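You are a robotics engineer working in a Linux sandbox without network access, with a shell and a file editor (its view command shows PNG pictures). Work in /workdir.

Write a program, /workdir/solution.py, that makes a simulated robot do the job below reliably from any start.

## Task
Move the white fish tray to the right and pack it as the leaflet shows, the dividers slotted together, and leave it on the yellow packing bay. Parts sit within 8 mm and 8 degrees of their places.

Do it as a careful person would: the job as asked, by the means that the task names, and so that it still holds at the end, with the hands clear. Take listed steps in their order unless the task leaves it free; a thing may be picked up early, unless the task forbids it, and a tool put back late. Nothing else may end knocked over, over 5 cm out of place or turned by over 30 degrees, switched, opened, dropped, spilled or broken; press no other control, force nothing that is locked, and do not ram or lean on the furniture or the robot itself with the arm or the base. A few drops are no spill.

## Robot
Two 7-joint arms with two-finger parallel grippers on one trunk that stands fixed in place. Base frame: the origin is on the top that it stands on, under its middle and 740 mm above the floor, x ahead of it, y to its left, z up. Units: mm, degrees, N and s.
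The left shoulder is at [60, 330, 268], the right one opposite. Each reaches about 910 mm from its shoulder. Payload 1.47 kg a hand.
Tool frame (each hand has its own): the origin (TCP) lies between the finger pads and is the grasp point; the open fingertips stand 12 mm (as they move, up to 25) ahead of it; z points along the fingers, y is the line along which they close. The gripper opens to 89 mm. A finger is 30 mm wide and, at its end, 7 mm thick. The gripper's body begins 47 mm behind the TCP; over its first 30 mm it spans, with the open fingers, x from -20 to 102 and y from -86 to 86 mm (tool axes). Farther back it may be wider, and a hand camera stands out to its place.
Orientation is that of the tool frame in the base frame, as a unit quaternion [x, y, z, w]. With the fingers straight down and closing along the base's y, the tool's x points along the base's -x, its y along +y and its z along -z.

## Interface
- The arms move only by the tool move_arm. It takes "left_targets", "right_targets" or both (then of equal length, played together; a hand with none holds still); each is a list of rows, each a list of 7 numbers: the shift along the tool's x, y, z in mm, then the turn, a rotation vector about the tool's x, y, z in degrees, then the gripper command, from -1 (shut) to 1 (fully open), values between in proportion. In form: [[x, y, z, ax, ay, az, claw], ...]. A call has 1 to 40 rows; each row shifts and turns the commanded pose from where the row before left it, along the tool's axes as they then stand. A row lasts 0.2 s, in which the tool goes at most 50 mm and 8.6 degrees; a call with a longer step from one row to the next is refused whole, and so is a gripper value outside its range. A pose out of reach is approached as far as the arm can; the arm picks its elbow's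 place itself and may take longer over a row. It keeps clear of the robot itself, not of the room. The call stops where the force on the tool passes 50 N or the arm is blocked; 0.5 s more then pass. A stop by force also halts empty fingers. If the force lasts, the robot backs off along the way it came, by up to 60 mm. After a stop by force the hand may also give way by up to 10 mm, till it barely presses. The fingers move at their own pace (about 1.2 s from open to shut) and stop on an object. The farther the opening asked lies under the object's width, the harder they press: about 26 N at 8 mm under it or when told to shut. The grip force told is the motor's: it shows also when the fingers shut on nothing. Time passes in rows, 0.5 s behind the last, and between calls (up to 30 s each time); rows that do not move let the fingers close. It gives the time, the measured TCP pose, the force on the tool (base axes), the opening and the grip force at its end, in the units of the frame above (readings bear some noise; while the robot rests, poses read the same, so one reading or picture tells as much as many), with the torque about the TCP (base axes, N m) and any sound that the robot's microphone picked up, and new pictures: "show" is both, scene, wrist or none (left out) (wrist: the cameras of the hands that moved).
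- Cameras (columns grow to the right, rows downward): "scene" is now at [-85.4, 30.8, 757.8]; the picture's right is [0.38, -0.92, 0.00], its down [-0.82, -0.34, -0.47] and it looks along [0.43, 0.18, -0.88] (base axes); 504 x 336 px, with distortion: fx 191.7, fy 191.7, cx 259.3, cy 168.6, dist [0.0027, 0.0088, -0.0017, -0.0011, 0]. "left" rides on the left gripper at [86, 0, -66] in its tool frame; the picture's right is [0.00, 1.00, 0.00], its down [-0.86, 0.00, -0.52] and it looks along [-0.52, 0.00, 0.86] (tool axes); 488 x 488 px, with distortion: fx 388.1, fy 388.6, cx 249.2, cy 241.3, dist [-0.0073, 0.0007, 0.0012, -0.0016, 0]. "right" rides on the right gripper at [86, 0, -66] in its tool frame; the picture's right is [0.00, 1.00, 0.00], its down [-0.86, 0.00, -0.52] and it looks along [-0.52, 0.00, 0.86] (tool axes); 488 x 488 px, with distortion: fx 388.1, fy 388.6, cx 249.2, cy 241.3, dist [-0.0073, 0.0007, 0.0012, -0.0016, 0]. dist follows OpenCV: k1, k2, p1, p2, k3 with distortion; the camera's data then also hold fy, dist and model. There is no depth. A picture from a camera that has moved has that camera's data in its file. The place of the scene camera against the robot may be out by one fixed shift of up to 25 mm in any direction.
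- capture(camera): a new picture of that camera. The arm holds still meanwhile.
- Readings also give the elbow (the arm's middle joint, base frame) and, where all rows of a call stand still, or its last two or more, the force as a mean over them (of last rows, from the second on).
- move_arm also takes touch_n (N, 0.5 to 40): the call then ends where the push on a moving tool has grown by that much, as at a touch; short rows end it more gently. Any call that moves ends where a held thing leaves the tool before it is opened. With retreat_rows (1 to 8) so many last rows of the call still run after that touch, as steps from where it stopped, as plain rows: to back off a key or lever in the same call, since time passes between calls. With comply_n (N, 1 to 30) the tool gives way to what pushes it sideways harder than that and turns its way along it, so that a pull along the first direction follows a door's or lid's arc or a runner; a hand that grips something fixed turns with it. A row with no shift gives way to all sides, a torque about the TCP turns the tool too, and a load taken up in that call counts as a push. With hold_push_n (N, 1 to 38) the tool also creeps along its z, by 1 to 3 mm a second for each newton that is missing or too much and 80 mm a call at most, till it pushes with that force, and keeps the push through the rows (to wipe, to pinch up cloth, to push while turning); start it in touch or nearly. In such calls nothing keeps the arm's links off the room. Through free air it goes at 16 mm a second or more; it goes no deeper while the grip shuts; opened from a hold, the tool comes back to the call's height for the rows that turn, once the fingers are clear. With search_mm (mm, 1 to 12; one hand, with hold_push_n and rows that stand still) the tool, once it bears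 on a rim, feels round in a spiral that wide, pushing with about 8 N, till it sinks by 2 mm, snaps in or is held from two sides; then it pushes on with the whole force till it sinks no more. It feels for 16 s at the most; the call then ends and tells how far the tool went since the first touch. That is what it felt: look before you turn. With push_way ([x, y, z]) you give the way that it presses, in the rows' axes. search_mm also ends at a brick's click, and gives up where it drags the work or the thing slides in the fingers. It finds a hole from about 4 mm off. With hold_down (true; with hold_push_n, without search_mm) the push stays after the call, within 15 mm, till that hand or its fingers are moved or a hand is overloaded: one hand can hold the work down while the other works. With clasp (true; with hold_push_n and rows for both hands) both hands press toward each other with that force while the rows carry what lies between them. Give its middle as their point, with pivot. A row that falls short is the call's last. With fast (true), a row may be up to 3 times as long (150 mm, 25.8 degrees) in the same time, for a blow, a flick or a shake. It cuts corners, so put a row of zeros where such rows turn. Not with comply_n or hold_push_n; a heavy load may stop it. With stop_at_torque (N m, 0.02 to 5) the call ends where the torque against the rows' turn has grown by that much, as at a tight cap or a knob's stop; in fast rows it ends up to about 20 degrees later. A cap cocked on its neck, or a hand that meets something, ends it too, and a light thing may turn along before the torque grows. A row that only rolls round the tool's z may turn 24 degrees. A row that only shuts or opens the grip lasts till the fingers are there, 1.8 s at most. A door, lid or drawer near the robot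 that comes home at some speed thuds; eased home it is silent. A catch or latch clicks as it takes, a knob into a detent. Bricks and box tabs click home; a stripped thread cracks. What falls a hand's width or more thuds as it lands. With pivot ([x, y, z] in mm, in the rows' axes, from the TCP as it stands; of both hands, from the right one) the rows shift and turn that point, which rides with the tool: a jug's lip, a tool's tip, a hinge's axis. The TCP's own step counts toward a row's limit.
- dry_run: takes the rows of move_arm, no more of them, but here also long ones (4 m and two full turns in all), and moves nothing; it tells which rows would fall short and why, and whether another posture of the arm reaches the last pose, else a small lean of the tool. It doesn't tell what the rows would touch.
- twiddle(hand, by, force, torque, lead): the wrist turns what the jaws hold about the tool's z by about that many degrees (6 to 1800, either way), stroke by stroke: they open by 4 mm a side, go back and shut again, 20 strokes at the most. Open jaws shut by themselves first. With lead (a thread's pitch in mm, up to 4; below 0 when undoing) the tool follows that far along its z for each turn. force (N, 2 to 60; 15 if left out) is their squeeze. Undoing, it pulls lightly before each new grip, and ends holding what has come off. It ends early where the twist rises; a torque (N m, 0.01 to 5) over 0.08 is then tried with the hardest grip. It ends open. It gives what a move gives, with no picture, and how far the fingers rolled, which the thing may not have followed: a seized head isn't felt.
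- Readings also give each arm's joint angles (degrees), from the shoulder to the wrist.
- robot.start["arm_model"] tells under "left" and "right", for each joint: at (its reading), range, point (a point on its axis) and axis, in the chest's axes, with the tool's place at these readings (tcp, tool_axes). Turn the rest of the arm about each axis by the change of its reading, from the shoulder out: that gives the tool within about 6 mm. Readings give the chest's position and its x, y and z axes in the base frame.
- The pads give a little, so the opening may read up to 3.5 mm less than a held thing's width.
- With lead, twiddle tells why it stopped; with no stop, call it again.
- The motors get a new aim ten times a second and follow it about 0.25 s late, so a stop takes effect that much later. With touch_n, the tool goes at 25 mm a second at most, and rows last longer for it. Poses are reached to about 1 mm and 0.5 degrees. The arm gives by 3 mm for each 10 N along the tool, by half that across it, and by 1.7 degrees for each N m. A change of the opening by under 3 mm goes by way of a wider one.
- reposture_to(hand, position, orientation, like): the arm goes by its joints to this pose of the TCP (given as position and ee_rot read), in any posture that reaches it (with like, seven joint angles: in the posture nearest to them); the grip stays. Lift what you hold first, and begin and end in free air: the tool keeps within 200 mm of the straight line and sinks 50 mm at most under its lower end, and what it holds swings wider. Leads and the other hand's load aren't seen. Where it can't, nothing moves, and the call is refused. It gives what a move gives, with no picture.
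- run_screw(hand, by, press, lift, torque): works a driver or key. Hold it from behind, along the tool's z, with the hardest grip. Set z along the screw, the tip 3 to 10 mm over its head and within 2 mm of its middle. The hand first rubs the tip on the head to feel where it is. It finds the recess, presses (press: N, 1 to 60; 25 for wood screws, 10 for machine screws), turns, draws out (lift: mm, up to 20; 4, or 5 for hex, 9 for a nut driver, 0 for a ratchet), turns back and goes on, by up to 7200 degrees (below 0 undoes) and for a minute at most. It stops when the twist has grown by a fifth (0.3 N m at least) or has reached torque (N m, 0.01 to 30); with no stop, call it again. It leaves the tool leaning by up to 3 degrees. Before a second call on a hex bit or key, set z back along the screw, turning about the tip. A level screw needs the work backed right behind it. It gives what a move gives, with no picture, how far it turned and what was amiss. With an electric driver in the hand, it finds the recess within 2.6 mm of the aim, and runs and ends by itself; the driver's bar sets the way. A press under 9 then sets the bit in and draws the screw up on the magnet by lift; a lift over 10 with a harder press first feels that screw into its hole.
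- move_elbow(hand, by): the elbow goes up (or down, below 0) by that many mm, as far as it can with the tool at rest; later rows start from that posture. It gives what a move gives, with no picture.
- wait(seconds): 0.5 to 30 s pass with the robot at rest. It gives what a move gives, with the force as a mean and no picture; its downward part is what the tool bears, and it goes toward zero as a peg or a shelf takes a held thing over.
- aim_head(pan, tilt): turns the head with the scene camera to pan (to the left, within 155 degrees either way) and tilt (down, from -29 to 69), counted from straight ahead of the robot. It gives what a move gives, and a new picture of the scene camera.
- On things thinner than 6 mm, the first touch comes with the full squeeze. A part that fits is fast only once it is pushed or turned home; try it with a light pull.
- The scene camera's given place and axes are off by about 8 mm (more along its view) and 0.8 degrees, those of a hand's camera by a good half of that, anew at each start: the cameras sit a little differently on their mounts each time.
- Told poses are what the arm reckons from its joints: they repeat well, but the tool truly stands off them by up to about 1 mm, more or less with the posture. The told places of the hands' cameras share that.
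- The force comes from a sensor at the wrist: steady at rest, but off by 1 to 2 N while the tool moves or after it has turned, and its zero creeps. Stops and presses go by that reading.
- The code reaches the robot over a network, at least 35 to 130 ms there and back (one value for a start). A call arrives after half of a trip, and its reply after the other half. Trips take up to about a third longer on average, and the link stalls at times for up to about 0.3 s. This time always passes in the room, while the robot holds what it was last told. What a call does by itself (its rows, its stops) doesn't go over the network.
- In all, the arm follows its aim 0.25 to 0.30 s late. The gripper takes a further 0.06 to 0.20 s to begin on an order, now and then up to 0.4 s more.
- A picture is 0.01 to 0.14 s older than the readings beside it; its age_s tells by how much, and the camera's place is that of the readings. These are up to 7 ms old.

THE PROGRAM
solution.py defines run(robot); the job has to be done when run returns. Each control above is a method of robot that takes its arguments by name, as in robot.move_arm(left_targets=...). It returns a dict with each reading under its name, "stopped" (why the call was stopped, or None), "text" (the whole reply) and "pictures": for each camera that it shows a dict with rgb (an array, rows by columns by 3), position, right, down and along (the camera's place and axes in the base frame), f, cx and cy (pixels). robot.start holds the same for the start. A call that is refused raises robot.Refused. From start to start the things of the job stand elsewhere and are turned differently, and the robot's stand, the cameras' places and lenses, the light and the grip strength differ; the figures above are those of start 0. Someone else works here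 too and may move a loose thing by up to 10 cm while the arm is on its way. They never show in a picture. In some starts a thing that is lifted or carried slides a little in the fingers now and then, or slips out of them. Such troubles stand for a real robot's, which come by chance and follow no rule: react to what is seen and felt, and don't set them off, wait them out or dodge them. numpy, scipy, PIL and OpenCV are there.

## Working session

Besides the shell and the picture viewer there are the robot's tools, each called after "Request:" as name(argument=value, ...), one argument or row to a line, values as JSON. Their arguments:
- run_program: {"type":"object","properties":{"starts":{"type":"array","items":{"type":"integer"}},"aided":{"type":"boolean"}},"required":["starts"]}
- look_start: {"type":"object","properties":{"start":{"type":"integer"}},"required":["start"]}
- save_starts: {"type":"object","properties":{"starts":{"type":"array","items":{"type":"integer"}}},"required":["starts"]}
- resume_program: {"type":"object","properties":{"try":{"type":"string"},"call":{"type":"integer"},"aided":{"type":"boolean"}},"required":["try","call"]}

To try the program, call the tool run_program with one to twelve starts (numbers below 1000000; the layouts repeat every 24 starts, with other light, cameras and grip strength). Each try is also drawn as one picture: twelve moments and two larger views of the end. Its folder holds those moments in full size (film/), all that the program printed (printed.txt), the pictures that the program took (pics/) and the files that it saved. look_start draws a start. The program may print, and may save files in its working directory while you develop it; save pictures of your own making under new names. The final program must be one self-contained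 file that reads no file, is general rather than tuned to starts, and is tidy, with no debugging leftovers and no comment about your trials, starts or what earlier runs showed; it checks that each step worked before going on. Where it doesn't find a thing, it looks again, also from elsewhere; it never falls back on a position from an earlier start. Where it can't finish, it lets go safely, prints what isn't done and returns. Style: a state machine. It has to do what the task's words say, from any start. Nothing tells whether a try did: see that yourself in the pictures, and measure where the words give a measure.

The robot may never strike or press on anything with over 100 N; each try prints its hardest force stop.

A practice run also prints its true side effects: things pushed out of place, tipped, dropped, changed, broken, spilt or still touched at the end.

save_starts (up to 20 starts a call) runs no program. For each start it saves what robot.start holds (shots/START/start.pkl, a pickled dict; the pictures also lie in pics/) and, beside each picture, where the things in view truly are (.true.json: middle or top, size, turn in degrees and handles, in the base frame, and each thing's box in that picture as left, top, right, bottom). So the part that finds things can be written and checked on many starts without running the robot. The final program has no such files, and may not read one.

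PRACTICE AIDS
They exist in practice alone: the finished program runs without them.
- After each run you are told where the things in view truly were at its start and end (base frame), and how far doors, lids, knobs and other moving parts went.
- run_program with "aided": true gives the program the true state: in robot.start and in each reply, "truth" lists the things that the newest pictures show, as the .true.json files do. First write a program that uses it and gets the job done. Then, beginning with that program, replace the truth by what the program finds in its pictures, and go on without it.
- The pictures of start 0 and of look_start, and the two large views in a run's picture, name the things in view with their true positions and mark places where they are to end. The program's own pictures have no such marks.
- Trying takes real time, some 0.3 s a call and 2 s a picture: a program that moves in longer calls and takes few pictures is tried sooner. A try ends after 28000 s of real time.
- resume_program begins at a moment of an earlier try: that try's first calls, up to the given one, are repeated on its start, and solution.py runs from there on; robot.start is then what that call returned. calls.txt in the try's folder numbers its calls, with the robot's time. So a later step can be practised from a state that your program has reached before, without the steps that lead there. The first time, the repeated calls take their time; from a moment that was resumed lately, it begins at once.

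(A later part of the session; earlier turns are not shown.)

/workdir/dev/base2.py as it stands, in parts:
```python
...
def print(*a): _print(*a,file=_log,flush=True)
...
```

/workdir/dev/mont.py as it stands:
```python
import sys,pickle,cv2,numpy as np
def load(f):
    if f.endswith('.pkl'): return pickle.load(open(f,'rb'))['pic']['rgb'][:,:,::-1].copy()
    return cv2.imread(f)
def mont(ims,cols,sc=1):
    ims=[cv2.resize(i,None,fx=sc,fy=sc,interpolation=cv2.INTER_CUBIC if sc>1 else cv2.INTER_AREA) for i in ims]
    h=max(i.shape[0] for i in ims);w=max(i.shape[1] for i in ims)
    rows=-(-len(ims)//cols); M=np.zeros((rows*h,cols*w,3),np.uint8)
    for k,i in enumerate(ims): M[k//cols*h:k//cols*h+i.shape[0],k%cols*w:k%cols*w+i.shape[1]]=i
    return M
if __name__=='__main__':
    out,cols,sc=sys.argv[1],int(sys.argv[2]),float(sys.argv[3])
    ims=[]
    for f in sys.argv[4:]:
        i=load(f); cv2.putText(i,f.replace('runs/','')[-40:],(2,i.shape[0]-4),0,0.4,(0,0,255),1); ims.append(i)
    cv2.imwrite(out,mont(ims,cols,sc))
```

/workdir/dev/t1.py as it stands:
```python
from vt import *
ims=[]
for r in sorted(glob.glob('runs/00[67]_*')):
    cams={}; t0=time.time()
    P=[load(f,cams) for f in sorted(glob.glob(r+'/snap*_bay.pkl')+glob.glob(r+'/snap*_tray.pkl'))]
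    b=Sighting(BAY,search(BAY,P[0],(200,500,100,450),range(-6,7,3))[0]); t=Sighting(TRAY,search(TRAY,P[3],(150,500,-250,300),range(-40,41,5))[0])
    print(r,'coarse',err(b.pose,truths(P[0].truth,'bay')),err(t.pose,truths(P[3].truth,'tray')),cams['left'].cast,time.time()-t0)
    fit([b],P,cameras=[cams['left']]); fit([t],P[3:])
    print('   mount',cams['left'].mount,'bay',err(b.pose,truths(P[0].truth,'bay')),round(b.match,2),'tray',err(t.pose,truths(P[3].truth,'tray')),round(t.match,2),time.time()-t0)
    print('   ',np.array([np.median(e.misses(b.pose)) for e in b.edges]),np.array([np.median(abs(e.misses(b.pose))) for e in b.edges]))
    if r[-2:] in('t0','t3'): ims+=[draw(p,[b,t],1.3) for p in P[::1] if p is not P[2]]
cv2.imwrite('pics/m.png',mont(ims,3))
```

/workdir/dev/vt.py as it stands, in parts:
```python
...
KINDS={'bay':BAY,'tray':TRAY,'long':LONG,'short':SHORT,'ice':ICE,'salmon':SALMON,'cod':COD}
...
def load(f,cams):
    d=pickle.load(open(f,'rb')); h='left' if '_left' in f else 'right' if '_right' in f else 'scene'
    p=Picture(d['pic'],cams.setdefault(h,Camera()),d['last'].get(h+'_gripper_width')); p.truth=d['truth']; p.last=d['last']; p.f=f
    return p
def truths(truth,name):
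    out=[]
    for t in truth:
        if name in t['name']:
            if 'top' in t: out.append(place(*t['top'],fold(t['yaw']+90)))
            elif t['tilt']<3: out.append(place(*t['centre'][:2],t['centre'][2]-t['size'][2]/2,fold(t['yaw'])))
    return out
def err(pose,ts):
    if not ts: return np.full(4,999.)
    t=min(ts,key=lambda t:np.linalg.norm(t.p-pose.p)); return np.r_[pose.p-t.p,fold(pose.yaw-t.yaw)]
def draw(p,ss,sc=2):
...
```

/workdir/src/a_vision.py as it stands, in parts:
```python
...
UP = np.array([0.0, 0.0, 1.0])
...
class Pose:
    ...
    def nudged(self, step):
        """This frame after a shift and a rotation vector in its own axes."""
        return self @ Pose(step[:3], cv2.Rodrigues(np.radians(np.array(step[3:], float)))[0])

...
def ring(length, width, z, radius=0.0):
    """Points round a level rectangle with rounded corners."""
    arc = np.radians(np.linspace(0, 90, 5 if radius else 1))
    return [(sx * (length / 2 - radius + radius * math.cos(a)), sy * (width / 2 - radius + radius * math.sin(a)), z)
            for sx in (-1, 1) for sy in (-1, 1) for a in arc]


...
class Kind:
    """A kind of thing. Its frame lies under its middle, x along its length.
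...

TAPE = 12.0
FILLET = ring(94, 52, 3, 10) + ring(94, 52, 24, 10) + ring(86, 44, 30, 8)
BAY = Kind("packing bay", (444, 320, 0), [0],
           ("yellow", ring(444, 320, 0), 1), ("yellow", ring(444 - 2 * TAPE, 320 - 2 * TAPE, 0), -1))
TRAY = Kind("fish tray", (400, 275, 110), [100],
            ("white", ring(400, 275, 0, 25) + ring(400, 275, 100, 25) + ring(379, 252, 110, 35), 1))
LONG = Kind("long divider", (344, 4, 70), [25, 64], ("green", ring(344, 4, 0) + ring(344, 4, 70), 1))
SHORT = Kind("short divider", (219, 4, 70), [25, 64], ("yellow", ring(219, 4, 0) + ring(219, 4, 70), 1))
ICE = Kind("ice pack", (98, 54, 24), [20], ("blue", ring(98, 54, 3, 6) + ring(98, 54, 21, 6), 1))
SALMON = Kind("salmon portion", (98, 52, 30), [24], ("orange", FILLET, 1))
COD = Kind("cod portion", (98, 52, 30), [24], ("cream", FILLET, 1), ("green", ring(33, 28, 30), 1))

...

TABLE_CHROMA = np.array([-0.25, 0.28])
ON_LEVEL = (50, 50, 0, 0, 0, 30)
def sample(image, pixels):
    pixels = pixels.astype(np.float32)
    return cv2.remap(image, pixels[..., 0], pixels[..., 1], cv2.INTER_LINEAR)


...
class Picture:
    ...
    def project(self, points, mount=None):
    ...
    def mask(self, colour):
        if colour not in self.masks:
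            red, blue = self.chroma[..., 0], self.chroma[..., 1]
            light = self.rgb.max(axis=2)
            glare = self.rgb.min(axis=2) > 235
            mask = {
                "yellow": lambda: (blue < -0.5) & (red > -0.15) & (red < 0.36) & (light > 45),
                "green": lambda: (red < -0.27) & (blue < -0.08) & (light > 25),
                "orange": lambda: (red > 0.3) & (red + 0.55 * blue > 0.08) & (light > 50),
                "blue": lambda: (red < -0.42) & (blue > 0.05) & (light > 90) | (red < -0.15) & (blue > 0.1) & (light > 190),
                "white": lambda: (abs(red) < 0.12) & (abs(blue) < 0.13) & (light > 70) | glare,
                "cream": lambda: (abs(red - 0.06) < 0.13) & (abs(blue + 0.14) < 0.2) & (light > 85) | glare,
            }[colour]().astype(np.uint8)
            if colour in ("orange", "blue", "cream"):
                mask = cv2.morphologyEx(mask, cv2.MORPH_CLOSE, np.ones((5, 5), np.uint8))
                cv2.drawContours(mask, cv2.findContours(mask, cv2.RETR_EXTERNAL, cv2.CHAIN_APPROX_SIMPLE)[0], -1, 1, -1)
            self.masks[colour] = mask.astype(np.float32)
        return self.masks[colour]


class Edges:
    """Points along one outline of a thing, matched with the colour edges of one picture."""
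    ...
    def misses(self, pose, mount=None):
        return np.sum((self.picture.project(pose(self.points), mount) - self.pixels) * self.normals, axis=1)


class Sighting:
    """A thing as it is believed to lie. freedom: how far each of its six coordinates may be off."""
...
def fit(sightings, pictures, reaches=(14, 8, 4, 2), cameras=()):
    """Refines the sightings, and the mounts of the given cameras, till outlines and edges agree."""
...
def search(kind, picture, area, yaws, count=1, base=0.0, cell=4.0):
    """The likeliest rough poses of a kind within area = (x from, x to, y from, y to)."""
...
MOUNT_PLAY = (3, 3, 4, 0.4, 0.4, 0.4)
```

View /workdir/pics/m.png

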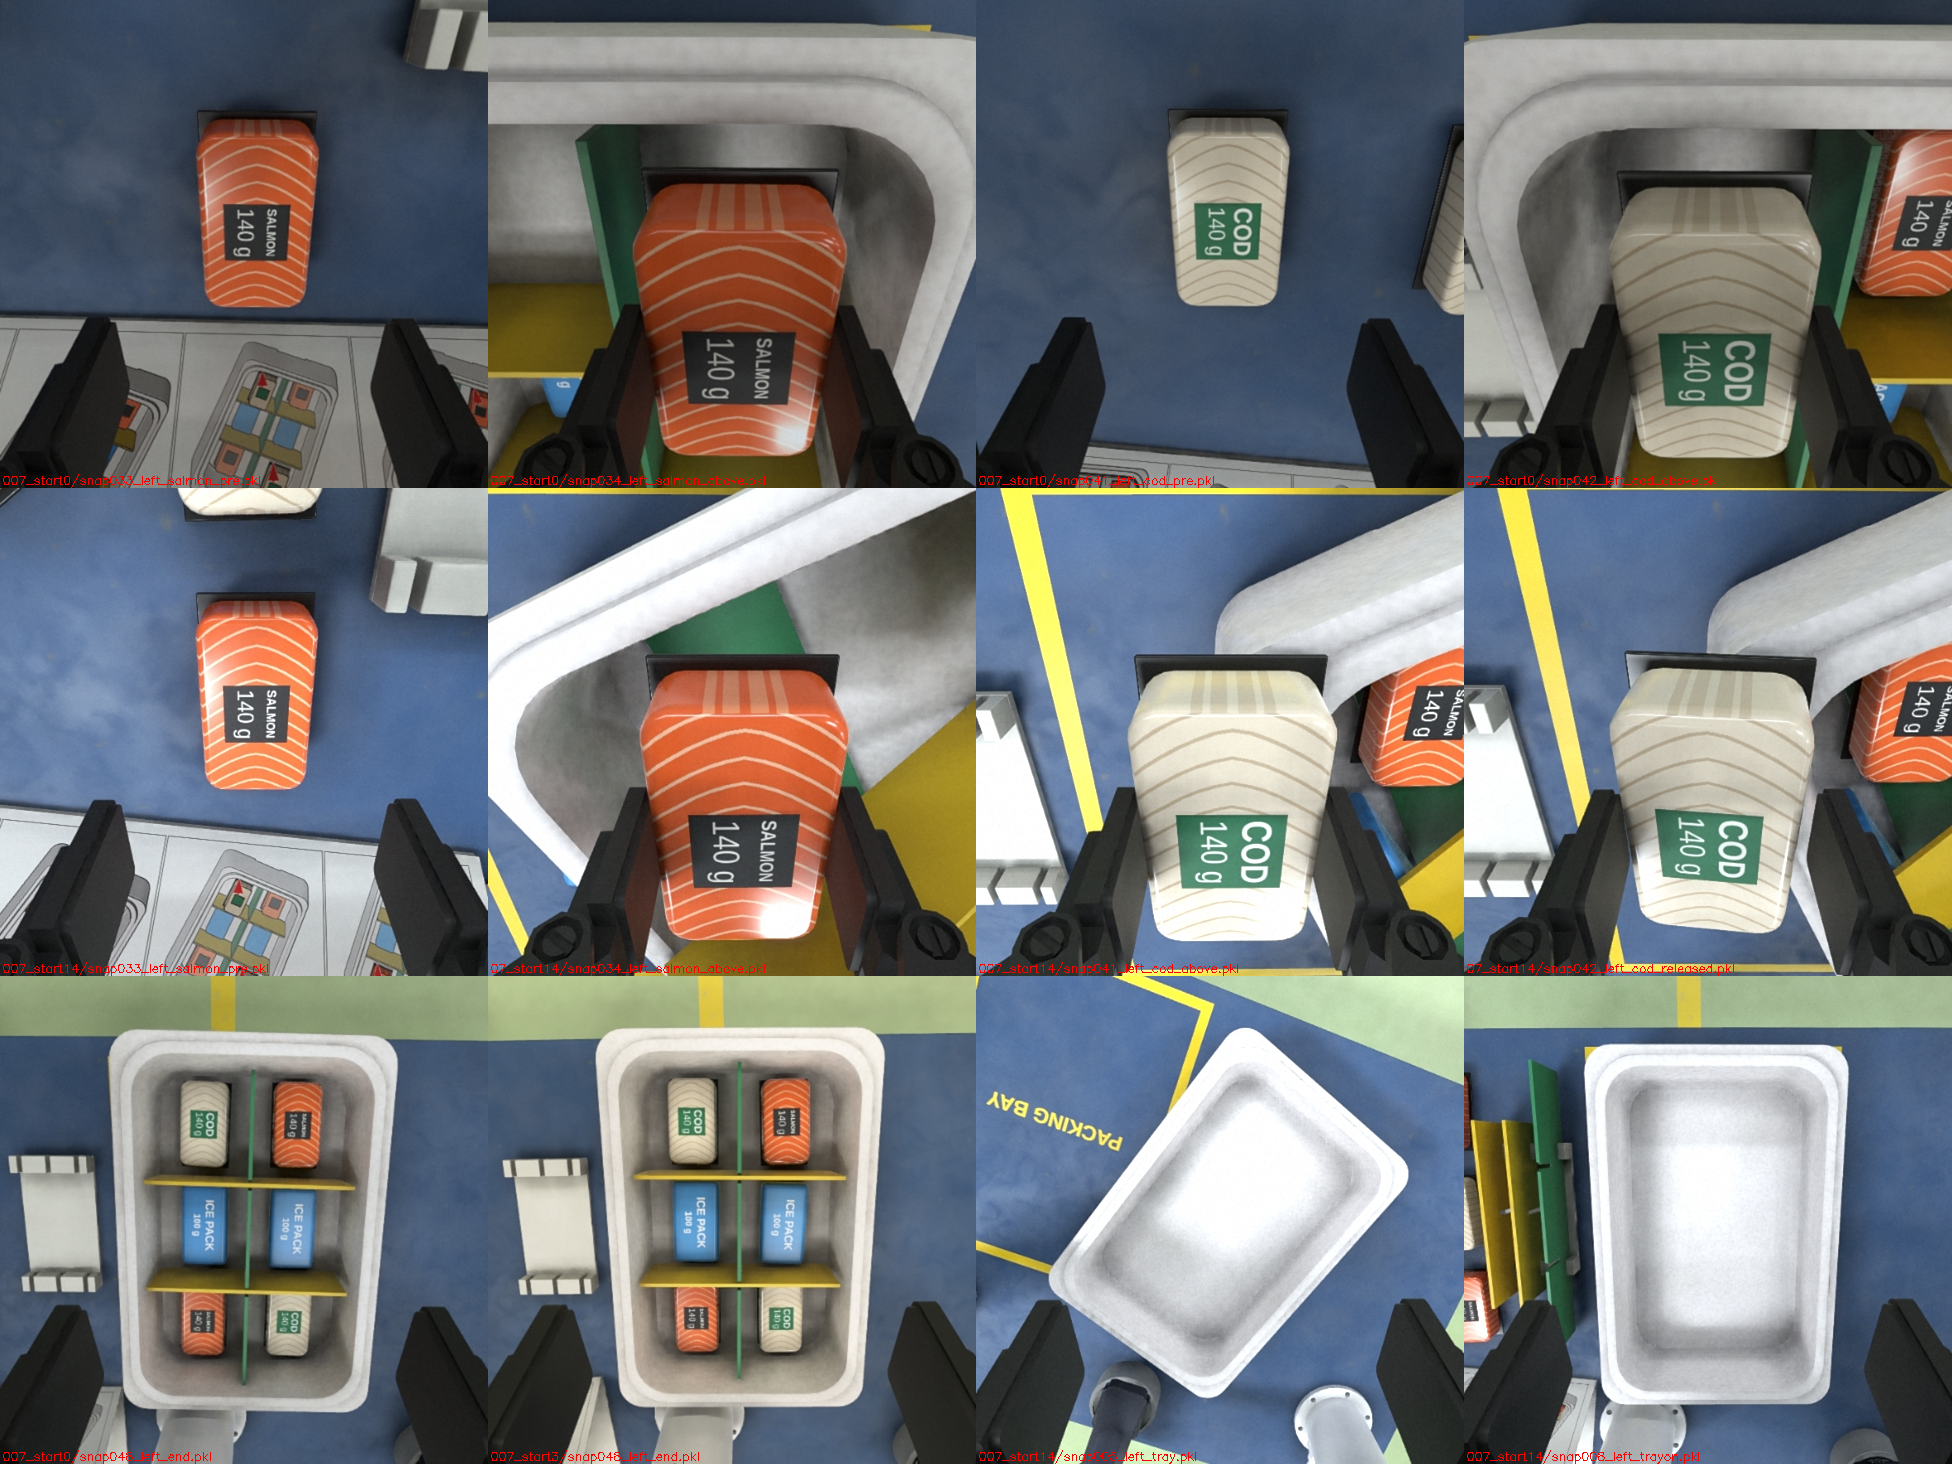

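```bash
cd /workdir; cat > dev/t0.py <<'E'
from vt import *
for r in sorted(glob.glob('runs/00[67]_*')):
  out=[]
  for n in ['002*bay','*_tray','*trayon','*long_side','*traypre']:
    cams={}
    fs=sorted(glob.glob(r+'/snap'+n+'.pkl'))
    if not fs: continue
    p=load(fs[0],cams)
    raw=p.chroma+(p.camera.cast if p.camera.cast is not None else 0)
    t=truths(p.truth,'tray')
    if not t: continue
    g=np.stack(np.meshgrid(np.arange(-190,190,5),np.arange(-120,120,5),[100]),-1)[:,:,0]
    u=p.project(t[0](g)); c=sample(raw,u)[sample(p.clear,u)>.9]
    if len(c): out.append(f'{n} {p.camera.cast} {np.median(c,0)}')
  print(r[5:],*out)
E
python3 dev/t0.py; ls runs/006_start1 | head -12
```

```text
006_start1 *_tray [ 0.05 -0.04] [ 0.05 -0.04] *trayon [ 0.06 -0.06] [ 0.05 -0.04] *traypre [ 0.08 -0.06] [ 0.05 -0.04]
007_start0 002*bay [ 0.03 -0.04] [-0.   -0.01] *_tray [ 0.02 -0.03] [ 0.01 -0.01] *trayon [ 0.03 -0.03] [ 0.01 -0.01] *long_side None [ 0.05 -0.08] *traypre [ 0.08 -0.07] [ 0.06 -0.06]
007_start11 002*bay [ 0.06 -0.06] [ 0.05 -0.05] *_tray [ 0.07 -0.07] [ 0.05 -0.05] *trayon [ 0.06 -0.06] [ 0.05 -0.05] *long_side None [ 0.04 -0.07] *traypre [ 0.06 -0.06] [ 0.05 -0.06]
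007_start14 002*bay [-0.01  0.02] [-0.  0.] *_tray [0.   0.01] [-0.01  0.01] *trayon [-0.01  0.01] [-0.01  0.02] *long_side [ 0.07 -0.06] [ 0.04 -0.05] *traypre [ 0.08 -0.06] [ 0.06 -0.05]
007_start2 002*bay [ 0.04 -0.04] [ 0.01 -0.02] *_tray [ 0.03 -0.03] [ 0.02 -0.03] *trayon [ 0.04 -0.04] [ 0.02 -0.02] *long_side None [ 0.02 -0.04] *traypre [ 0.07 -0.06] [ 0.03 -0.03]
007_start3 002*bay [ 0.05 -0.07] [ 0.03 -0.04] *_tray [ 0.04 -0.06] [ 0.03 -0.05] *trayon [ 0.05 -0.06] [ 0.03 -0.05] *long_side None [-0.01 -0.05] *traypre [ 0.02 -0.04] [-0.   -0.03]
007_start8 002*bay [ 0.07 -0.03] [ 0.04 -0.01] *_tray [ 0.06 -0.02] [ 0.05 -0.01] *trayon [ 0.07 -0.02] [ 0.05 -0.01] *long_side [0.07 0.04] [0.05 0.03] *traypre [0.08 0.03] [0.05 0.04]
calls.txt
film
film.png
pics
printed.txt
snap001_left_parts.pkl
snap002_scene_.pkl
snap003_left_bay.pkl
snap004_left_bay.pkl
snap005_left_bay.pkl
snap006_left_bay.pkl
snap007_left_leaflet.pkl
```

```bash
cd /workdir; sed -i 's/TABLE_CHROMA = np.array(\[-0.25, 0.28\])/TABLE_CHROMA = np.array([-0.235, 0.265])/' src/a_vision.py; sed -i 's/P\[3\]/P[-1]/g; s/P\[3:\]/P[-1:]/' dev/t1.py; python3 dev/t1.py
```

```text
runs/006_start1 coarse [-1.  7.  0.  0.] [-2.  1.  0. -1.] [ 0.07 -0.06] 0.5282852649688721
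   mount [ 4.06 -2.69 -1.21 -0.45  0.42  0.05] bay [-0.35  0.14  0.   -0.01] 0.46 tray [-0.89  0.3   0.   -0.1 ] 0.65 1.9095640182495117
    [-0.25 -0.23 -0.17 -0.15 -1.82 -1.52 -0.55  0.1   0.5  -1.71 -1.97 -2.05 -2.05 -0.42 -0.74 -0.63  0.3  -2.28] [0.26 0.25 0.19 0.23 2.06 1.54 0.57 0.23 0.5  1.71 1.97 2.05 2.05 0.42 0.74 1.01 1.04 2.28]
runs/007_start0 coarse [-1. -1.  0.  0.] [0. 1. 0. 1.] [ 0.01 -0.02] 0.32460975646972656
   mount [-3.19 -3.42 -2.55 -0.19  0.5  -0.35] bay [ 0.55 -1.01  0.    0.18] 0.68 tray [ 1.44  0.09  0.   -0.14] 0.81 0.7160530090332031
    [-0.91 -1.01 -0.1  -0.13 -1.23 -0.26 -0.77 -1.69] [0.91 1.03 0.17 0.17 1.23 0.29 0.77 1.69]
runs/007_start11 coarse [-9. -5.  0.  0.] [-2. -3.  0. -3.] [ 0.04 -0.04] 0.22983598709106445
   mount [ -2.62  -3.05 -13.97   0.14  -0.02  -0.6 ] bay [ 0.49 -0.38  0.    0.55] 0.54 tray [ 3.16  0.97  0.   -0.07] 0.52 0.6837420463562012
    [-1.81 -1.97 -0.7  -0.21 -0.3  -0.19 -0.39 -1.73] [1.81 1.97 1.41 0.22 0.3  0.21 0.39 1.73]
runs/007_start14 coarse [-3.  1.  0.  0.] [-2. -3.  0. -1.] [-0.02  0.03] 0.26225805282592773
   mount [ 0.41 -0.11 -3.7   0.49  0.    0.56] bay [ 2.44  0.48  0.   -0.64] 0.47 tray [ 1.93  0.    0.   -0.72] 0.84 0.684208869934082
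    [-0.25 -0.14 -0.28 -0.71 -1.91 -2.06 -1.36 -1.15] [0.31 0.16 0.29 0.74 1.91 2.06 1.36 1.15]
runs/007_start2 coarse [-3. -3.  0.  0.] [ 0. -1.  0.  2.] [ 0.02 -0.03] 0.24931788444519043
   mount [-0.12 -1.25 -4.81  0.17  0.07 -0.42] bay [ 1.45 -0.73  0.    0.13] 0.39 tray [ 3.89 -0.66  0.   -0.04] 0.83 0.7262110710144043
    [-0.59 -0.15 -0.24 -0.06 -1.52 -0.12 -1.79 -1.97] [0.6  0.95 0.24 0.17 1.52 0.17 1.79 1.97]
runs/007_start3 coarse [ 3. -1.  0.  0.] [1. 0. 0. 3.] [ 0.04 -0.05] 0.2186741828918457
   mount [ 4.27 -1.89 -0.9  -0.47 -0.5   0.44] bay [ 0.37 -0.68  0.   -0.02] 0.35 tray [ 0.65 -0.98  0.    0.05] 0.89 0.5992963314056396
    [-0.35 -0.13 -1.04 -1.14 -1.76 -0.29 -0.38 -0.41] [0.35 0.18 1.04 1.22 1.76 0.29 0.42 0.41]
runs/007_start8 coarse [5. 9. 0. 0.] [ 0. 12.  0. -1.] [ 0.05 -0.01] 0.238969087600708
   mount [-0.78  2.55 -1.02 -0.07  0.98  0.22] bay [0.52 1.58 0.   0.19] 0.62 tray [2.78 3.03 0.   0.61] 0.78 0.6737005710601807
    [-1.37 -0.47 -1.   -0.13 -0.58 -0.94 -0.25 -1.47] [1.37 0.49 1.09 0.33 0.58 0.94 0.27 1.47]
```

```bash
cd /workdir; cat > dev/shape.py <<'E'
from vt import *
def weights(e,corners,pose):
    h=cv2.convexHull(e.picture.project(pose(corners)).astype(np.float32),returnPoints=False)[:,0]; a=h;b=np.roll(h,-1)
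    d=corners[b]-corners[a]; q=e.points[:,None]-corners[a]; t=np.clip((q*d).sum(2)/((d*d).sum(1)+1e-9),0,1)
    k=np.linalg.norm(q-t[...,None]*d,axis=2).argmin(1); W=np.zeros((len(k),len(corners))); i=np.arange(len(k))
    W[i,a[k]]=1-t[i,k]; W[i,b[k]]+=t[i,k]; return W
def solve(make,x0,obs,cams=(),reaches=(8,5,3,2,2),sig=3,posefree=(.5,.5,0,0,0,.4)):
    """obs: list of (pictures,pose)"""
    x0=np.array(x0,float); n=len(x0); pf=np.array(posefree); m=6*len(cams); fr=pf>0; k=fr.sum()
    x=np.r_[x0,np.ravel([c.mount for c in cams]),np.zeros(k*len(obs))]
    def poses(x):
        out=[]
        for i,(P,pose) in enumerate(obs):
            s=np.zeros(6); s[fr]=x[n+m+k*i:n+m+k*i+k]*pf[fr]; out.append(pose.nudged(s))
        return out
    for reach in reaches:
        o=[(c,np.array(v,float),s) for c,v,s in make(*x[:n])]; E=[]
        for i,((P,_),pose) in enumerate(zip(obs,poses(x))):
            for p in P:
                for j,ol in enumerate(o):
                    e=Edges(p,ol,pose,reach)
                    if len(e.points): E.append((i,j,e,weights(e,ol[1],pose)))
        def raw(x):
            o=[np.array(v,float) for c,v,s in make(*x[:n])]; ps=poses(x); M={c:x[n+6*i:n+6*i+6] for i,c in enumerate(cams)}; r=[]
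            for i,j,e,W in E: e.points=W@o[j]; r.append(e.misses(ps[i],M.get(e.picture.camera)))
            return np.concatenate(r)
        def f(x):
            r=raw(x)/(reach/4); return np.r_[.3*np.sign(r)*np.sqrt(np.log1p(r*r)),(x[:n]-x0)/sig,x[n:n+m]/np.tile(MOUNT_PLAY,len(cams)),x[n+m:]]
        x=least_squares(f,x,max_nfev=6).x
        for i,c in enumerate(cams): c.mount=x[n+6*i:n+6*i+6]
        r=raw(x); print(reach,x[:n],len(r),np.percentile(abs(r),[50,80,95]))
    return x[:n],poses(x)
E
cat > dev/t2.py <<'E'
from shape import *
obs=[];C={}
for r in sorted(glob.glob('runs/00[67]_*')):
    cams=C[r]={}
    P=[load(f,cams) for f in sorted(glob.glob(r+'/snap*_bay.pkl')+glob.glob(r+'/snap*_tray.pkl'))]
    obs.append((P,truths(P[0].truth,'bay')[0]))
x,ps=solve(lambda L,W,l,w,z:[('yellow',ring(L,W,z),1),('yellow',ring(l,w,z),-1)],[444,320,416,292,0],obs,[c['left'] for c in C.values()],reaches=(12,6,3,2,2),posefree=(5,5,0,0,0,2))
for r,p,o in zip(C,ps,obs): print(r,C[r]['left'].mount,err(p,[o[1]]))
E
time python3 dev/t2.py
```

```text
12 [444.4  320.26 415.49 291.8    0.76] 11497 [0.32 0.88 4.57]
6 [444.68 320.57 415.76 291.88   0.44] 11364 [0.23 0.5  2.04]
3 [444.47 320.38 415.58 291.65   0.17] 11278 [0.19 0.41 1.82]
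2 [444.23 320.19 415.35 291.46   0.03] 10867 [0.17 0.37 1.14]
2 [444.23 320.19 415.36 291.46   0.01] 10813 [0.17 0.37 1.06]
runs/006_start1 [ 2.71 -2.05 -0.96 -0.36  0.58 -0.09] [-0.3   0.06  0.    0.18]
runs/007_start0 [-0.95 -1.96 -0.28 -0.    0.11 -0.35] [0.57 0.13 0.   0.  ]
runs/007_start11 [-0.46 -2.28 -9.48  0.14 -0.31 -0.24] [ 0.24 -0.58  0.    0.1 ]
runs/007_start14 [-0.53  0.36 -1.35  0.54  0.16  0.12] [ 1.33 -0.64  0.   -0.19]
runs/007_start2 [-1.16 -0.02 -1.77  0.17  0.02 -0.27] [ 1.19 -0.46  0.   -0.05]
runs/007_start3 [-0.6  -2.28  0.55 -0.41 -0.08  0.54] [ 0.51 -0.21  0.    0.04]
runs/007_start8 [2.74 4.89 2.21 0.14 0.71 0.09] [0.21 1.38 0.   0.19]
real	0m20.953s
user	0m26.066s
sys	0m0.727s
```

```bash
cd /workdir; sed -i 's/^TAPE = 12.0/TAPE = 14.3/' src/a_vision.py; cat >> dev/vt.py <<'E'
def calibrated(pat='runs/00[67]_*'):
    C={}
    for r in sorted(glob.glob(pat)):
        cams=C[r]={}
        P=[load(f,cams) for f in sorted(glob.glob(r+'/snap*_bay.pkl')+glob.glob(r+'/snap*_tray.pkl'))]
        b=Sighting(BAY,search(BAY,P[0],(200,500,100,450),range(-6,7,3))[0]); fit([b],P,cameras=[cams['left']])
        print(r,cams['left'].mount,err(b.pose,truths(P[0].truth,'bay')),round(b.match,2))
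    return C
E
cat > dev/t3.py <<'E'
from shape import *
C=calibrated()
obs=[]
for r,cams in C.items():
    for f in sorted(glob.glob(r+'/snap*left*.pkl')):
        if any(f.endswith(n+'.pkl') for n in ['_tray','trayon','_bay','long_over','long_done']):
            p=load(f,cams); t=truths(p.truth,'tray')
            if t: obs.append(([p],t[0]))
mk=lambda L0,W0,r0,L1,W1,z1,r1,L2,W2,r2,z0:[('white',ring(L0,W0,z0,r0)+ring(L1,W1,z1,r1)+ring(L2,W2,110,r2),1)]
x,ps=solve(mk,[400,275,25,400,275,100,25,379,252,35,0],obs,sig=6)
K=Kind('t',(1,1,1),[],*mk(*x))
cv2.imwrite('pics/m.png',mont([draw(o[0][0],[Sighting(K,p)],1.3) for o,p in list(zip(obs,ps))[8:14]],3))
for name,col,x0 in [('ice','blue',[98,54,3,6,98,54,21,6,92,48,5]),('salmon','orange',[94,52,3,10,94,52,24,10,86,44,8]),('cod','cream',[94,52,3,10,94,52,24,10,86,44,8])]:
    obs=[]
    for r,cams in C.items():
        for f in sorted(glob.glob(r+f'/snap*{name}_pre.pkl'))+sorted(glob.glob(r+'/snap*parts.pkl'))[:1]+sorted(glob.glob(r+'/snap*leaflet.pkl'))[:1]:
            p=load(f,cams)
            for t in truths(p.truth,name):
                if t.p[2]<2: obs.append(([p],t))
    H=24 if name=='ice' else 30
    print(name,len(obs))
    solve(lambda L0,W0,z0,r0,L1,W1,z1,r1,L2,W2,r2:[(col,ring(L0,W0,z0,r0)+ring(L1,W1,z1,r1)+ring(L2,W2,H,r2),1)],x0,obs[:30],reaches=(8,4,2),posefree=(.7,.7,0,0,0,.4))
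    if name=='cod': solve(lambda L,W,z:[('green',ring(L,W,z),1)],[33,28,30],obs[:30],reaches=(8,4,2),posefree=(.7,.7,0,0,0,.4))
E
time python3 dev/t3.py
```

```text
runs/006_start1 [ 3.09 -2.2  -0.81 -0.38  0.54 -0.06] [-0.32  0.09  0.    0.14] 0.63
runs/007_start0 [-0.85 -1.95 -0.14 -0.    0.1  -0.36] [0.55 0.12 0.   0.01] 0.94
runs/007_start11 [-0.3  -2.28 -9.35  0.14 -0.33 -0.24] [ 0.24 -0.56  0.    0.1 ] 0.81
runs/007_start14 [-0.6   0.48 -1.25  0.55  0.16  0.12] [ 1.33 -0.63  0.   -0.19] 0.74
runs/007_start2 [-1.39  0.08 -1.65  0.18  0.05 -0.3 ] [ 1.2  -0.48  0.   -0.01] 0.71
runs/007_start3 [-0.05 -2.82  0.71 -0.48 -0.15  0.6 ] [ 0.47 -0.13  0.   -0.03] 0.57
runs/007_start8 [2.52 5.06 2.32 0.16 0.73 0.08] [0.22 1.38 0.   0.21] 0.86
8 [400.75 272.22  27.18 401.03 274.83  99.9   26.86 380.21 252.    34.99   6.62] 6754 [0.35 0.85 2.86]
5 [401.87 272.47  27.68 401.16 275.1   99.62  26.82 380.83 252.03  34.93   6.81] 6629 [0.27 0.63 1.95]
3 [402.52 272.61  28.1  401.06 275.1   99.74  26.78 380.83 252.23  34.55   6.7 ] 6477 [0.2  0.44 1.36]
2 [402.61 272.76  27.96 400.96 275.09  99.85  26.77 380.79 252.4   34.21   6.69] 6348 [0.16 0.36 0.9 ]
2 [403.57 272.88  28.83 400.91 275.07  99.88  26.74 380.8  252.31  34.39   6.77] 6342 [0.15 0.37 0.84]
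ice 49
8 [98.   53.38  4.57  5.62 97.17 53.16 20.04  5.86 92.   48.    5.  ] 2158 [0.42 0.77 1.17]
4 [98.14 53.4   5.02  5.49 96.97 53.34 19.54  5.32 90.55 48.47  4.36] 2126 [0.24 0.48 0.85]
2 [98.19 53.37  5.41  5.54 97.   53.36 19.49  5.19 90.6  48.73  4.04] 2148 [0.18 0.37 0.69]
salmon 49
8 [92.46 51.77  5.15  9.98 92.22 51.83 26.04  9.85 86.36 44.73  7.16] 2053 [0.35 0.69 1.15]
4 [92.57 51.85  5.34  9.78 91.72 51.69 26.5   9.53 86.36 44.95  6.68] 2047 [0.24 0.44 0.8 ]
2 [92.74 51.72  5.62  9.73 91.67 51.66 26.59  9.5  86.38 45.    6.58] 2046 [0.17 0.36 0.67]
cod 50
8 [92.66 52.96  6.07 10.72 92.1  51.79 25.89  9.89 86.56 46.72  7.48] 2449 [0.36 0.74 1.46]
4 [92.6  52.65  5.98 10.39 91.69 51.75 26.06  9.68 86.56 47.3   7.32] 2408 [0.23 0.44 0.72]
2 [92.51 52.36  5.87 10.2  91.53 51.73 26.16  9.55 86.59 47.64  7.44] 2402 [0.16 0.33 0.55]
8 [29.79 29.7  29.83] 1033 [0.41 0.86 3.14]
4 [29.79 29.78 29.8 ] 1068 [0.23 0.47 1.45]
2 [29.79 29.8  29.79] 1051 [0.13 0.31 0.68]
real	1m10.286s
user	1m22.380s
sys	0m1.072s
```

View /workdir/pics/m.png

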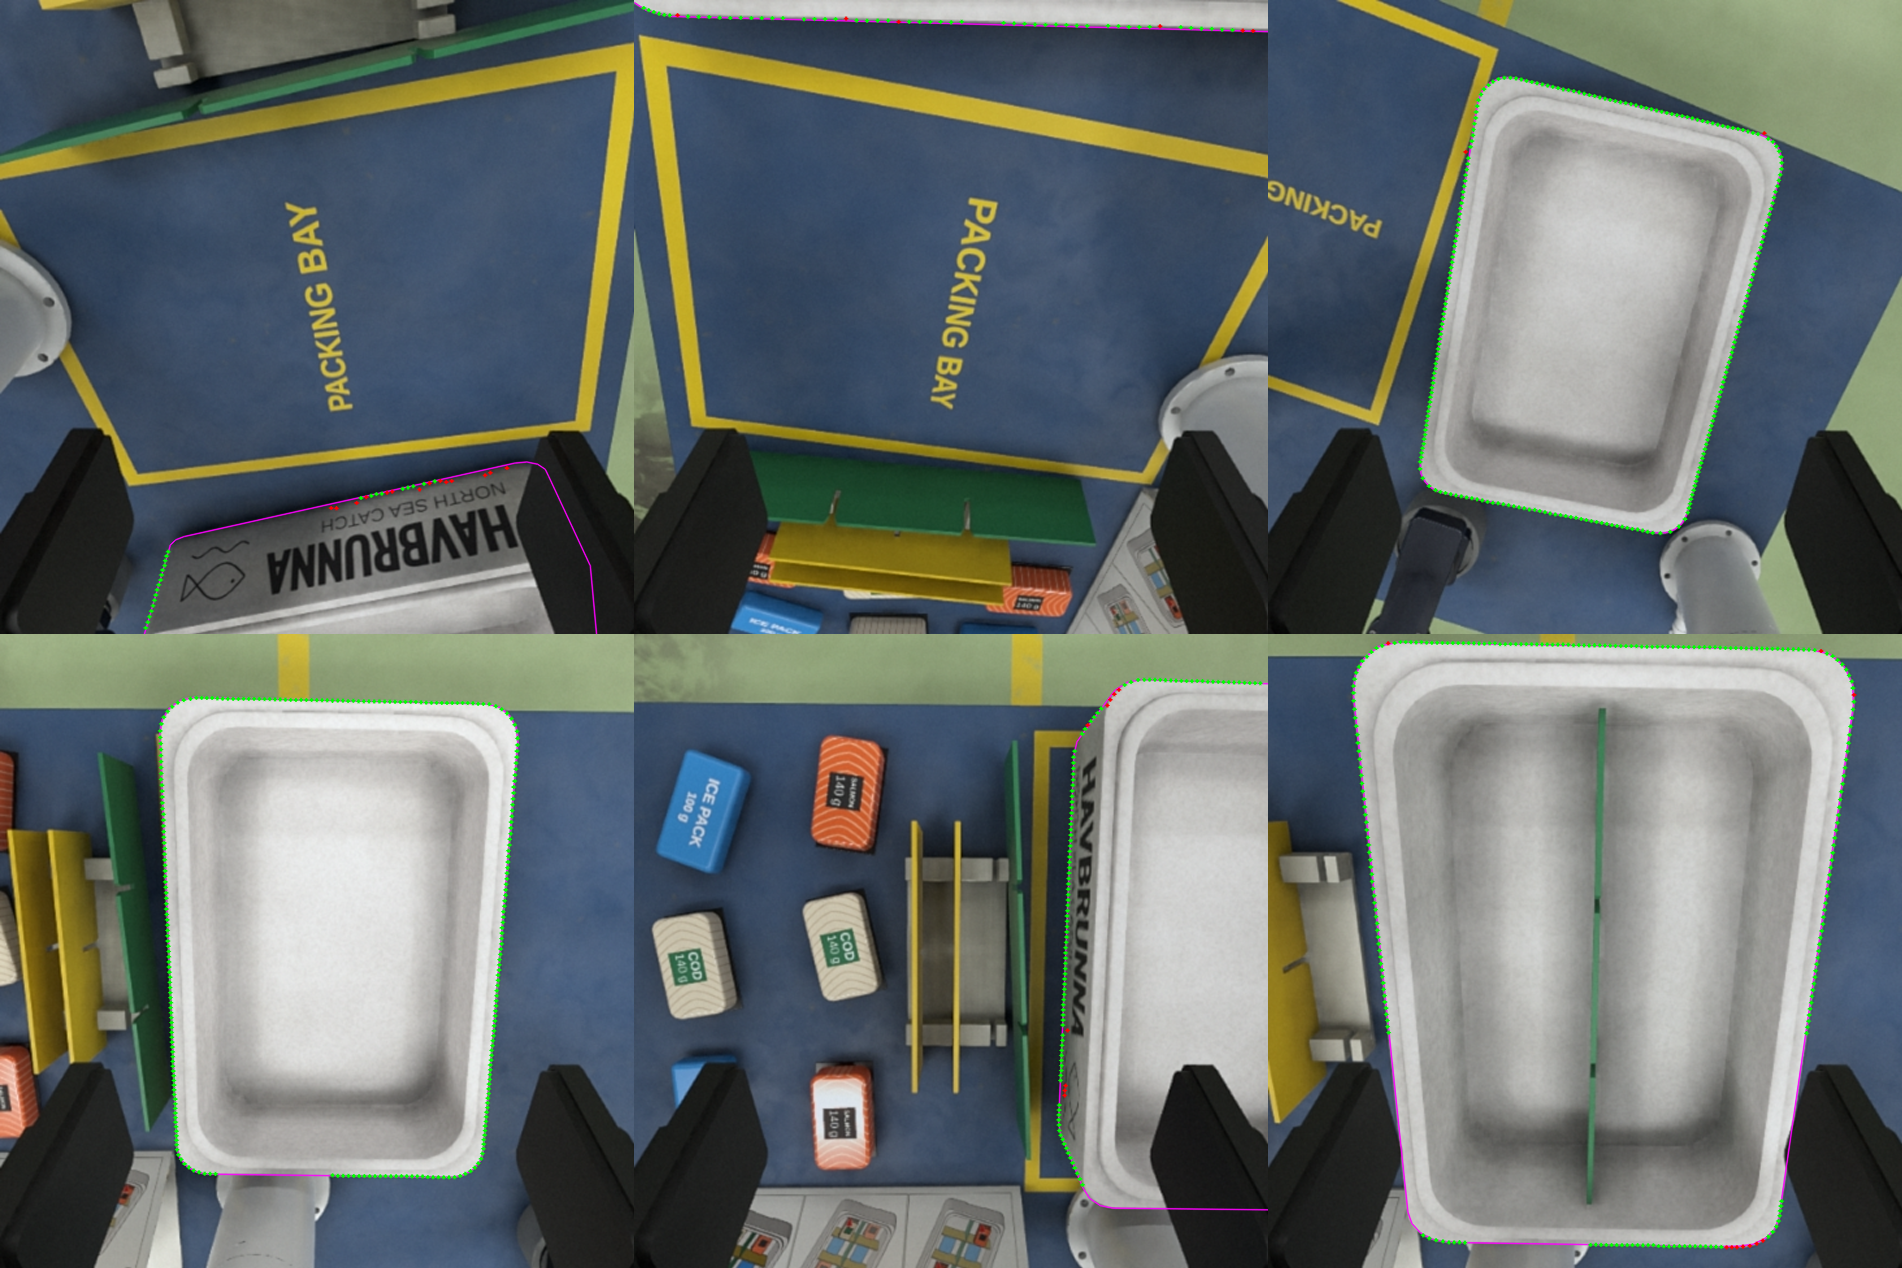

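```bash
cd /workdir; python3 - <<'E'
s=open('src/a_vision.py').read()
s=s.replace('FILLET = ring(94, 52, 3, 10) + ring(94, 52, 24, 10) + ring(86, 44, 30, 8)','FILLET = ring(92.6, 52, 5.7, 10) + ring(91.6, 51.7, 26.4, 9.5) + ring(86.5, 46, 30, 7)\nLABEL = ring(29.8, 29.8, 30)')
s=s.replace('ring(400, 275, 0, 25) + ring(400, 275, 100, 25) + ring(379, 252, 110, 35)','ring(400, 274, 7, 27) + ring(400.5, 275, 100, 27) + ring(380.5, 252, 110, 34)')
s=s.replace('[20], ("blue", ring(98, 54, 3, 6) + ring(98, 54, 21, 6), 1))','[20],\n           ("blue", ring(98, 53.4, 5, 5.5) + ring(97.2, 53.4, 19.5, 5.5) + ring(90.6, 48.5, 24, 4), 1))')
s=s.replace('(98, 52, 30), [24], ("orange", FILLET, 1))','(94, 52, 30), [24], ("orange", FILLET, 1), ("black", LABEL, 1))')
s=s.replace('(98, 52, 30), [24], ("cream", FILLET, 1), ("green", ring(33, 28, 30), 1))','(94, 52, 30), [24], ("cream", FILLET, 1), ("green", LABEL, 1))')
s=s.replace('''                "white": lambda''','''                "black": lambda: (abs(red) < 0.25) & (abs(blue) < 0.25) & (light < 150),
                "white": lambda''')
open('src/a_vision.py','w').write(s)
E
cat > dev/t4.py <<'E'
from vt import *
C=calibrated()
for r,cams in C.items():
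    print(r)
    p=load(glob.glob(r+'/snap*long_over.pkl')[0],cams)
    for n in ['long','short']:
        k=KINDS[n]; t0=time.time()
        for pose in search(k,p,(200,520,340,700),range(-30,31,2),3,cell=3):
            s=fit([Sighting(k,pose+3*UP,(50,50,3,0,0,30))],[p]); print('  ',n,err(pose,truths(p.truth,n)),err(s.pose,truths(p.truth,n)),round(s.match,2),round(s.in_view,2),round(time.time()-t0,1))
    p=load(sorted(glob.glob(r+'/snap*parts.pkl'))[0],cams)
    for n in ['ice','salmon','cod']:
        k=KINDS[n]; t0=time.time()
        for pose in search(k,p,(100,600,450,850),range(-90,90,10),3):
            s=fit([Sighting(k,pose)],[p]); print('  ',n,err(pose,truths(p.truth,n)),err(s.pose,truths(p.truth,n)),round(s.match,2),round(s.in_view,2),round(time.time()-t0,1))
E
python3 dev/t4.py | tail -n +8
```

```text
runs/006_start1
   long [-5. -1. -6.  0.] [-6.64  0.11 -3.43  0.14] 0.99 1.0 0.2
   short [-5.5  2.5 -6.   0. ] [-0.95  0.48 -1.31  0.13] 0.82 1.0 0.2
   short [-71.5 -71.5  -6.    0. ] [-52.95 -70.49   9.58   0.13] 0.87 1.0 0.2
   short [ 0.5  3.5 -6.   0. ] [-0.87  0.28 -0.77  0.12] 0.5 1.0 0.2
   ice [ 3. -1.  0. -5.] [-0.95 -0.36  0.    0.4 ] 0.89 1.0 0.1
   ice [-2.  0.  0.  6.] [-0.41 -0.38  0.    0.59] 0.95 1.0 0.1
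   salmon [-2.  1.  0.  5.] [ 0.06 -0.15  0.    0.22] 0.95 1.0 0.1
   salmon [ 4. -2.  0. -1.] [-0.22 -0.81  0.   -0.43] 0.94 0.93 0.1
   cod [0. 0. 0. 3.] [-0.6  -0.12  0.   -0.07] 0.97 1.0 0.1
   cod [0. 0. 0. 5.] [-0.36 -0.36  0.   -0.38] 0.98 1.0 0.1
   cod [  56. -104.    0.    3.] [  56.43 -109.38    0.      4.08] 0.27 1.0 0.1
runs/007_start0
   long [12.  0.  0. -1.] [ 0.08  0.25 -0.92  0.07] 0.88 1.0 0.2
   long [-6. 21.  0. -9.] [-0.07  0.3  -0.46  0.07] 0.89 1.0 0.2
   short [-2.5  0.5 -6.   0. ] [ 0.69  0.61 -2.33  0.  ] 0.97 1.0 0.1
   short [ 72.5 -68.5  -6.    0. ] [ 71.9  -69.59  -8.84  -0.01] 0.59 1.0 0.2
   short [ 0.5  2.5 -6.   0. ] [ 0.84  0.91 -4.35 -0.04] 0.84 1.0 0.2
   ice [0. 0. 0. 0.] [0.41 0.16 0.   0.33] 0.97 1.0 0.1
   ice [ 3. -3.  0. -4.] [-0.12  0.21  0.   -0.33] 0.67 0.97 0.1
   salmon [ 4. -1.  0. -2.] [ 0.82 -0.24  0.    0.23] 0.85 1.0 0.1
   salmon [-2.  1.  0. -2.] [ 0.8   0.77  0.   -0.11] 0.87 1.0 0.1
   cod [-1. -2.  0.  1.] [ 0.45 -0.27  0.    0.43] 0.96 1.0 0.1
   cod [ 1.  2.  0. -2.] [0.24 0.18 0.   0.4 ] 0.98 1.0 0.1
   cod [  53. -102.    0.   78.] [  54.67 -103.82    0.     77.91] 0.32 1.0 0.1
runs/007_start11
   long [-2. -1. -6.  0.] [ 0.19  0.04 -0.98  0.18] 0.81 1.0 0.2
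   short [-2.5  0.5 -6.   0. ] [ 0.3   0.18 -0.52  0.13] 0.98 1.0 0.1
   short [-92.5 -71.5  -6.    0. ] [-91.9  -71.1  -10.8    0.09] 0.89 1.0 0.2
   short [ 0.5 -0.5 -6.   0. ] [ 0.64  0.49 -5.21  0.12] 0.97 1.0 0.2
   ice [-1. -2.  0.  1.] [-0.19  0.05  0.    0.52] 1.0 1.0 0.1
   ice [ 3. -2.  0.  0.] [ 0.44 -0.99  0.    0.  ] 0.96 1.0 0.1
   salmon [ 4.  0.  0. -4.] [ 0.67 -0.91  0.   -0.14] 0.9 1.0 0.1
   salmon [-2. -1.  0.  4.] [0.   0.05 0.   0.08] 0.86 1.0 0.1
   cod [ 0. -2.  0. -2.] [ 0.6  -0.61  0.    0.3 ] 0.95 1.0 0.1
   cod [-2.  2.  0. -4.] [0.19 0.34 0.   0.06] 0.99 1.0 0.1
   cod [ -78. -102.    0.   86.] [ -78.07 -103.93    0.     85.88] 0.31 1.0 0.1
runs/007_start14
   long [-1. -2. -6.  0.] [ 1.32 -0.41 -0.42 -0.15] 0.77 1.0 0.2
   short [ 1.5 -0.5 -6.   0. ] [ 1.47 -0.52 -1.38 -0.2 ] 0.97 1.0 0.1
   short [ 73.5 -69.5  -6.    0. ] [ 71.98 -70.37  -7.65  -0.17] 0.53 1.0 0.2
   short [-97.5 -69.5  -6.    0. ] [-90.43 -70.44  -9.43  -0.05] 0.72 1.0 0.2
   ice [ 1. -3.  0.  2.] [ 1.63 -0.73  0.    0.1 ] 1.0 1.0 0.1
   ice [3. 1. 0. 6.] [ 1.05 -0.43  0.   -0.22] 0.99 1.0 0.1
   ice [15. 77.  0.  6.] [10.56 93.09  0.   22.15] 0.13 0.44 0.1
   salmon [-2. -2.  0.  4.] [ 1.04 -1.23  0.   -0.01] 0.94 1.0 0.1
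   salmon [ 8. -1.  0. -2.] [ 0.76  0.09  0.   -0.41] 0.85 1.0 0.1
   cod [ 1. -1.  0. -3.] [ 1.11 -0.71  0.   -0.3 ] 0.96 1.0 0.1
   cod [ 2. -1.  0. -3.] [ 1.1  -0.51  0.   -0.05] 0.95 1.0 0.1
   cod [-234.   15.    0.   57.] [-239.59   14.79    0.     50.6 ] 0.28 0.86 0.2
runs/007_start2
   long [-11.   0.   0.   1.] [ 1.06 -0.4   0.06  0.39] 0.83 1.0 0.2
   long [-11.  18.   0.  -7.] [-0.11  0.13  4.1   0.33] 0.83 1.0 0.2
   short [-1.5 -0.5 -6.   0. ] [ 1.31 -0.89 -0.52  0.07] 0.92 1.0 0.1
   short [ 73.5 -69.5  -6.    0. ] [ 71.94 -70.89  -6.02  -0.09] 0.62 1.0 0.2
   short [ 1.5  1.5 -6.   0. ] [ 1.72 -0.51 -2.09  0.03] 0.78 1.0 0.2
   ice [-1. -4.  0. -2.] [ 1.36 -0.9   0.    0.57] 0.93 1.0 0.1
   ice [6. 0. 0. 2.] [ 1.4  -2.12  0.    0.83] 0.71 0.31 0.1
   ice [ 30.  56.   0. -88.] [  7.89  40.     0.   -62.69] 0.13 0.69 0.1
   salmon [ 0.  0.  0. -2.] [ 1.31 -0.98  0.   -0.31] 0.82 1.0 0.1
   cod [3. 1. 0. 1.] [ 1.56 -0.89  0.   -0.1 ] 0.95 0.9 0.1
   cod [4. 0. 0. 3.] [ 0.87 -1.11  0.   -0.08] 0.98 0.65 0.2
   cod [-225.  157.    0.   -9.] [-237.37  146.34    0.    -25.78] 0.06 0.55 0.2
runs/007_start3
   long [ 1. -1. -6.  0.] [ 0.62 -0.34 -1.06 -0.03] 0.75 1.0 0.3
   short [ 0.5  0.5 -6.   0. ] [ 0.75 -0.16 -0.79 -0.1 ] 1.0 1.0 0.2
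   short [-92.5 -71.5  -6.    0. ] [-91.56 -70.9  -10.16   0.01] 0.82 1.0 0.2
   short [ 0.5 -0.5 -6.   0. ] [ 0.89 -0.04 -1.73 -0.03] 0.93 1.0 0.2
   ice [2. 0. 0. 2.] [ 1.07 -0.62  0.    0.14] 0.97 1.0 0.1
   ice [ 0. -1.  0.  3.] [ 0.52 -0.73  0.    0.16] 0.93 1.0 0.1
   salmon [ 0. -1.  0.  2.] [ 0.93 -0.37  0.    0.23] 0.84 1.0 0.1
   salmon [ 1.  1.  0. -3.] [ 0.89 -0.21  0.   -0.22] 0.9 1.0 0.1
   cod [ 0.  1.  0. -1.] [ 1.15  0.12  0.   -0.28] 0.98 1.0 0.1
   cod [-1. -2.  0.  3.] [ 0.65  0.07  0.   -0.01] 0.99 1.0 0.1
   cod [-40. -99.   0.  89.] [ -40.3  -101.32    0.     88.75] 0.3 1.0 0.2
runs/007_start8
   long [-8.  0.  0.  1.] [-0.38  1.19 -0.77  0.15] 0.9 1.0 0.2
   long [-143.    0.    0.   -7.] [-143.1   -16.77   -0.3     0.21] 0.56 0.96 0.2
   short [ 1.5  1.5 -6.   0. ] [-0.37  1.46 -1.39  0.09] 0.61 1.0 0.2
   short [ 1.5  2.5 -6.   0. ] [-0.16  1.39 -0.95  0.19] 1.0 1.0 0.2
   short [ 70.5 -69.5  -6.    0. ] [ 77.78 -69.55  -7.46  -0.07] 0.81 1.0 0.2
   ice [ 4. -2.  0.  1.] [0.09 0.41 0.   0.32] 0.84 1.0 0.1
   ice [ 0. -1.  0.  1.] [-0.3   0.98  0.    0.16] 0.9 1.0 0.1
   salmon [ 4.  3.  0. -2.] [ 0.25  1.01  0.   -0.49] 0.9 1.0 0.1
   salmon [ 0.  0.  0. -2.] [ 0.05  1.76  0.   -0.38] 0.87 1.0 0.1
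   cod [2. 2. 0. 1.] [0.56 0.93 0.   0.11] 0.99 1.0 0.1
   cod [ 1. -1.  0.  0.] [-0.42  0.96  0.    0.32] 0.96 1.0 0.1
   cod [-255.   59.    0.  -90.] [-266.86   65.73    0.     85.16] 0.33 0.57 0.2
```

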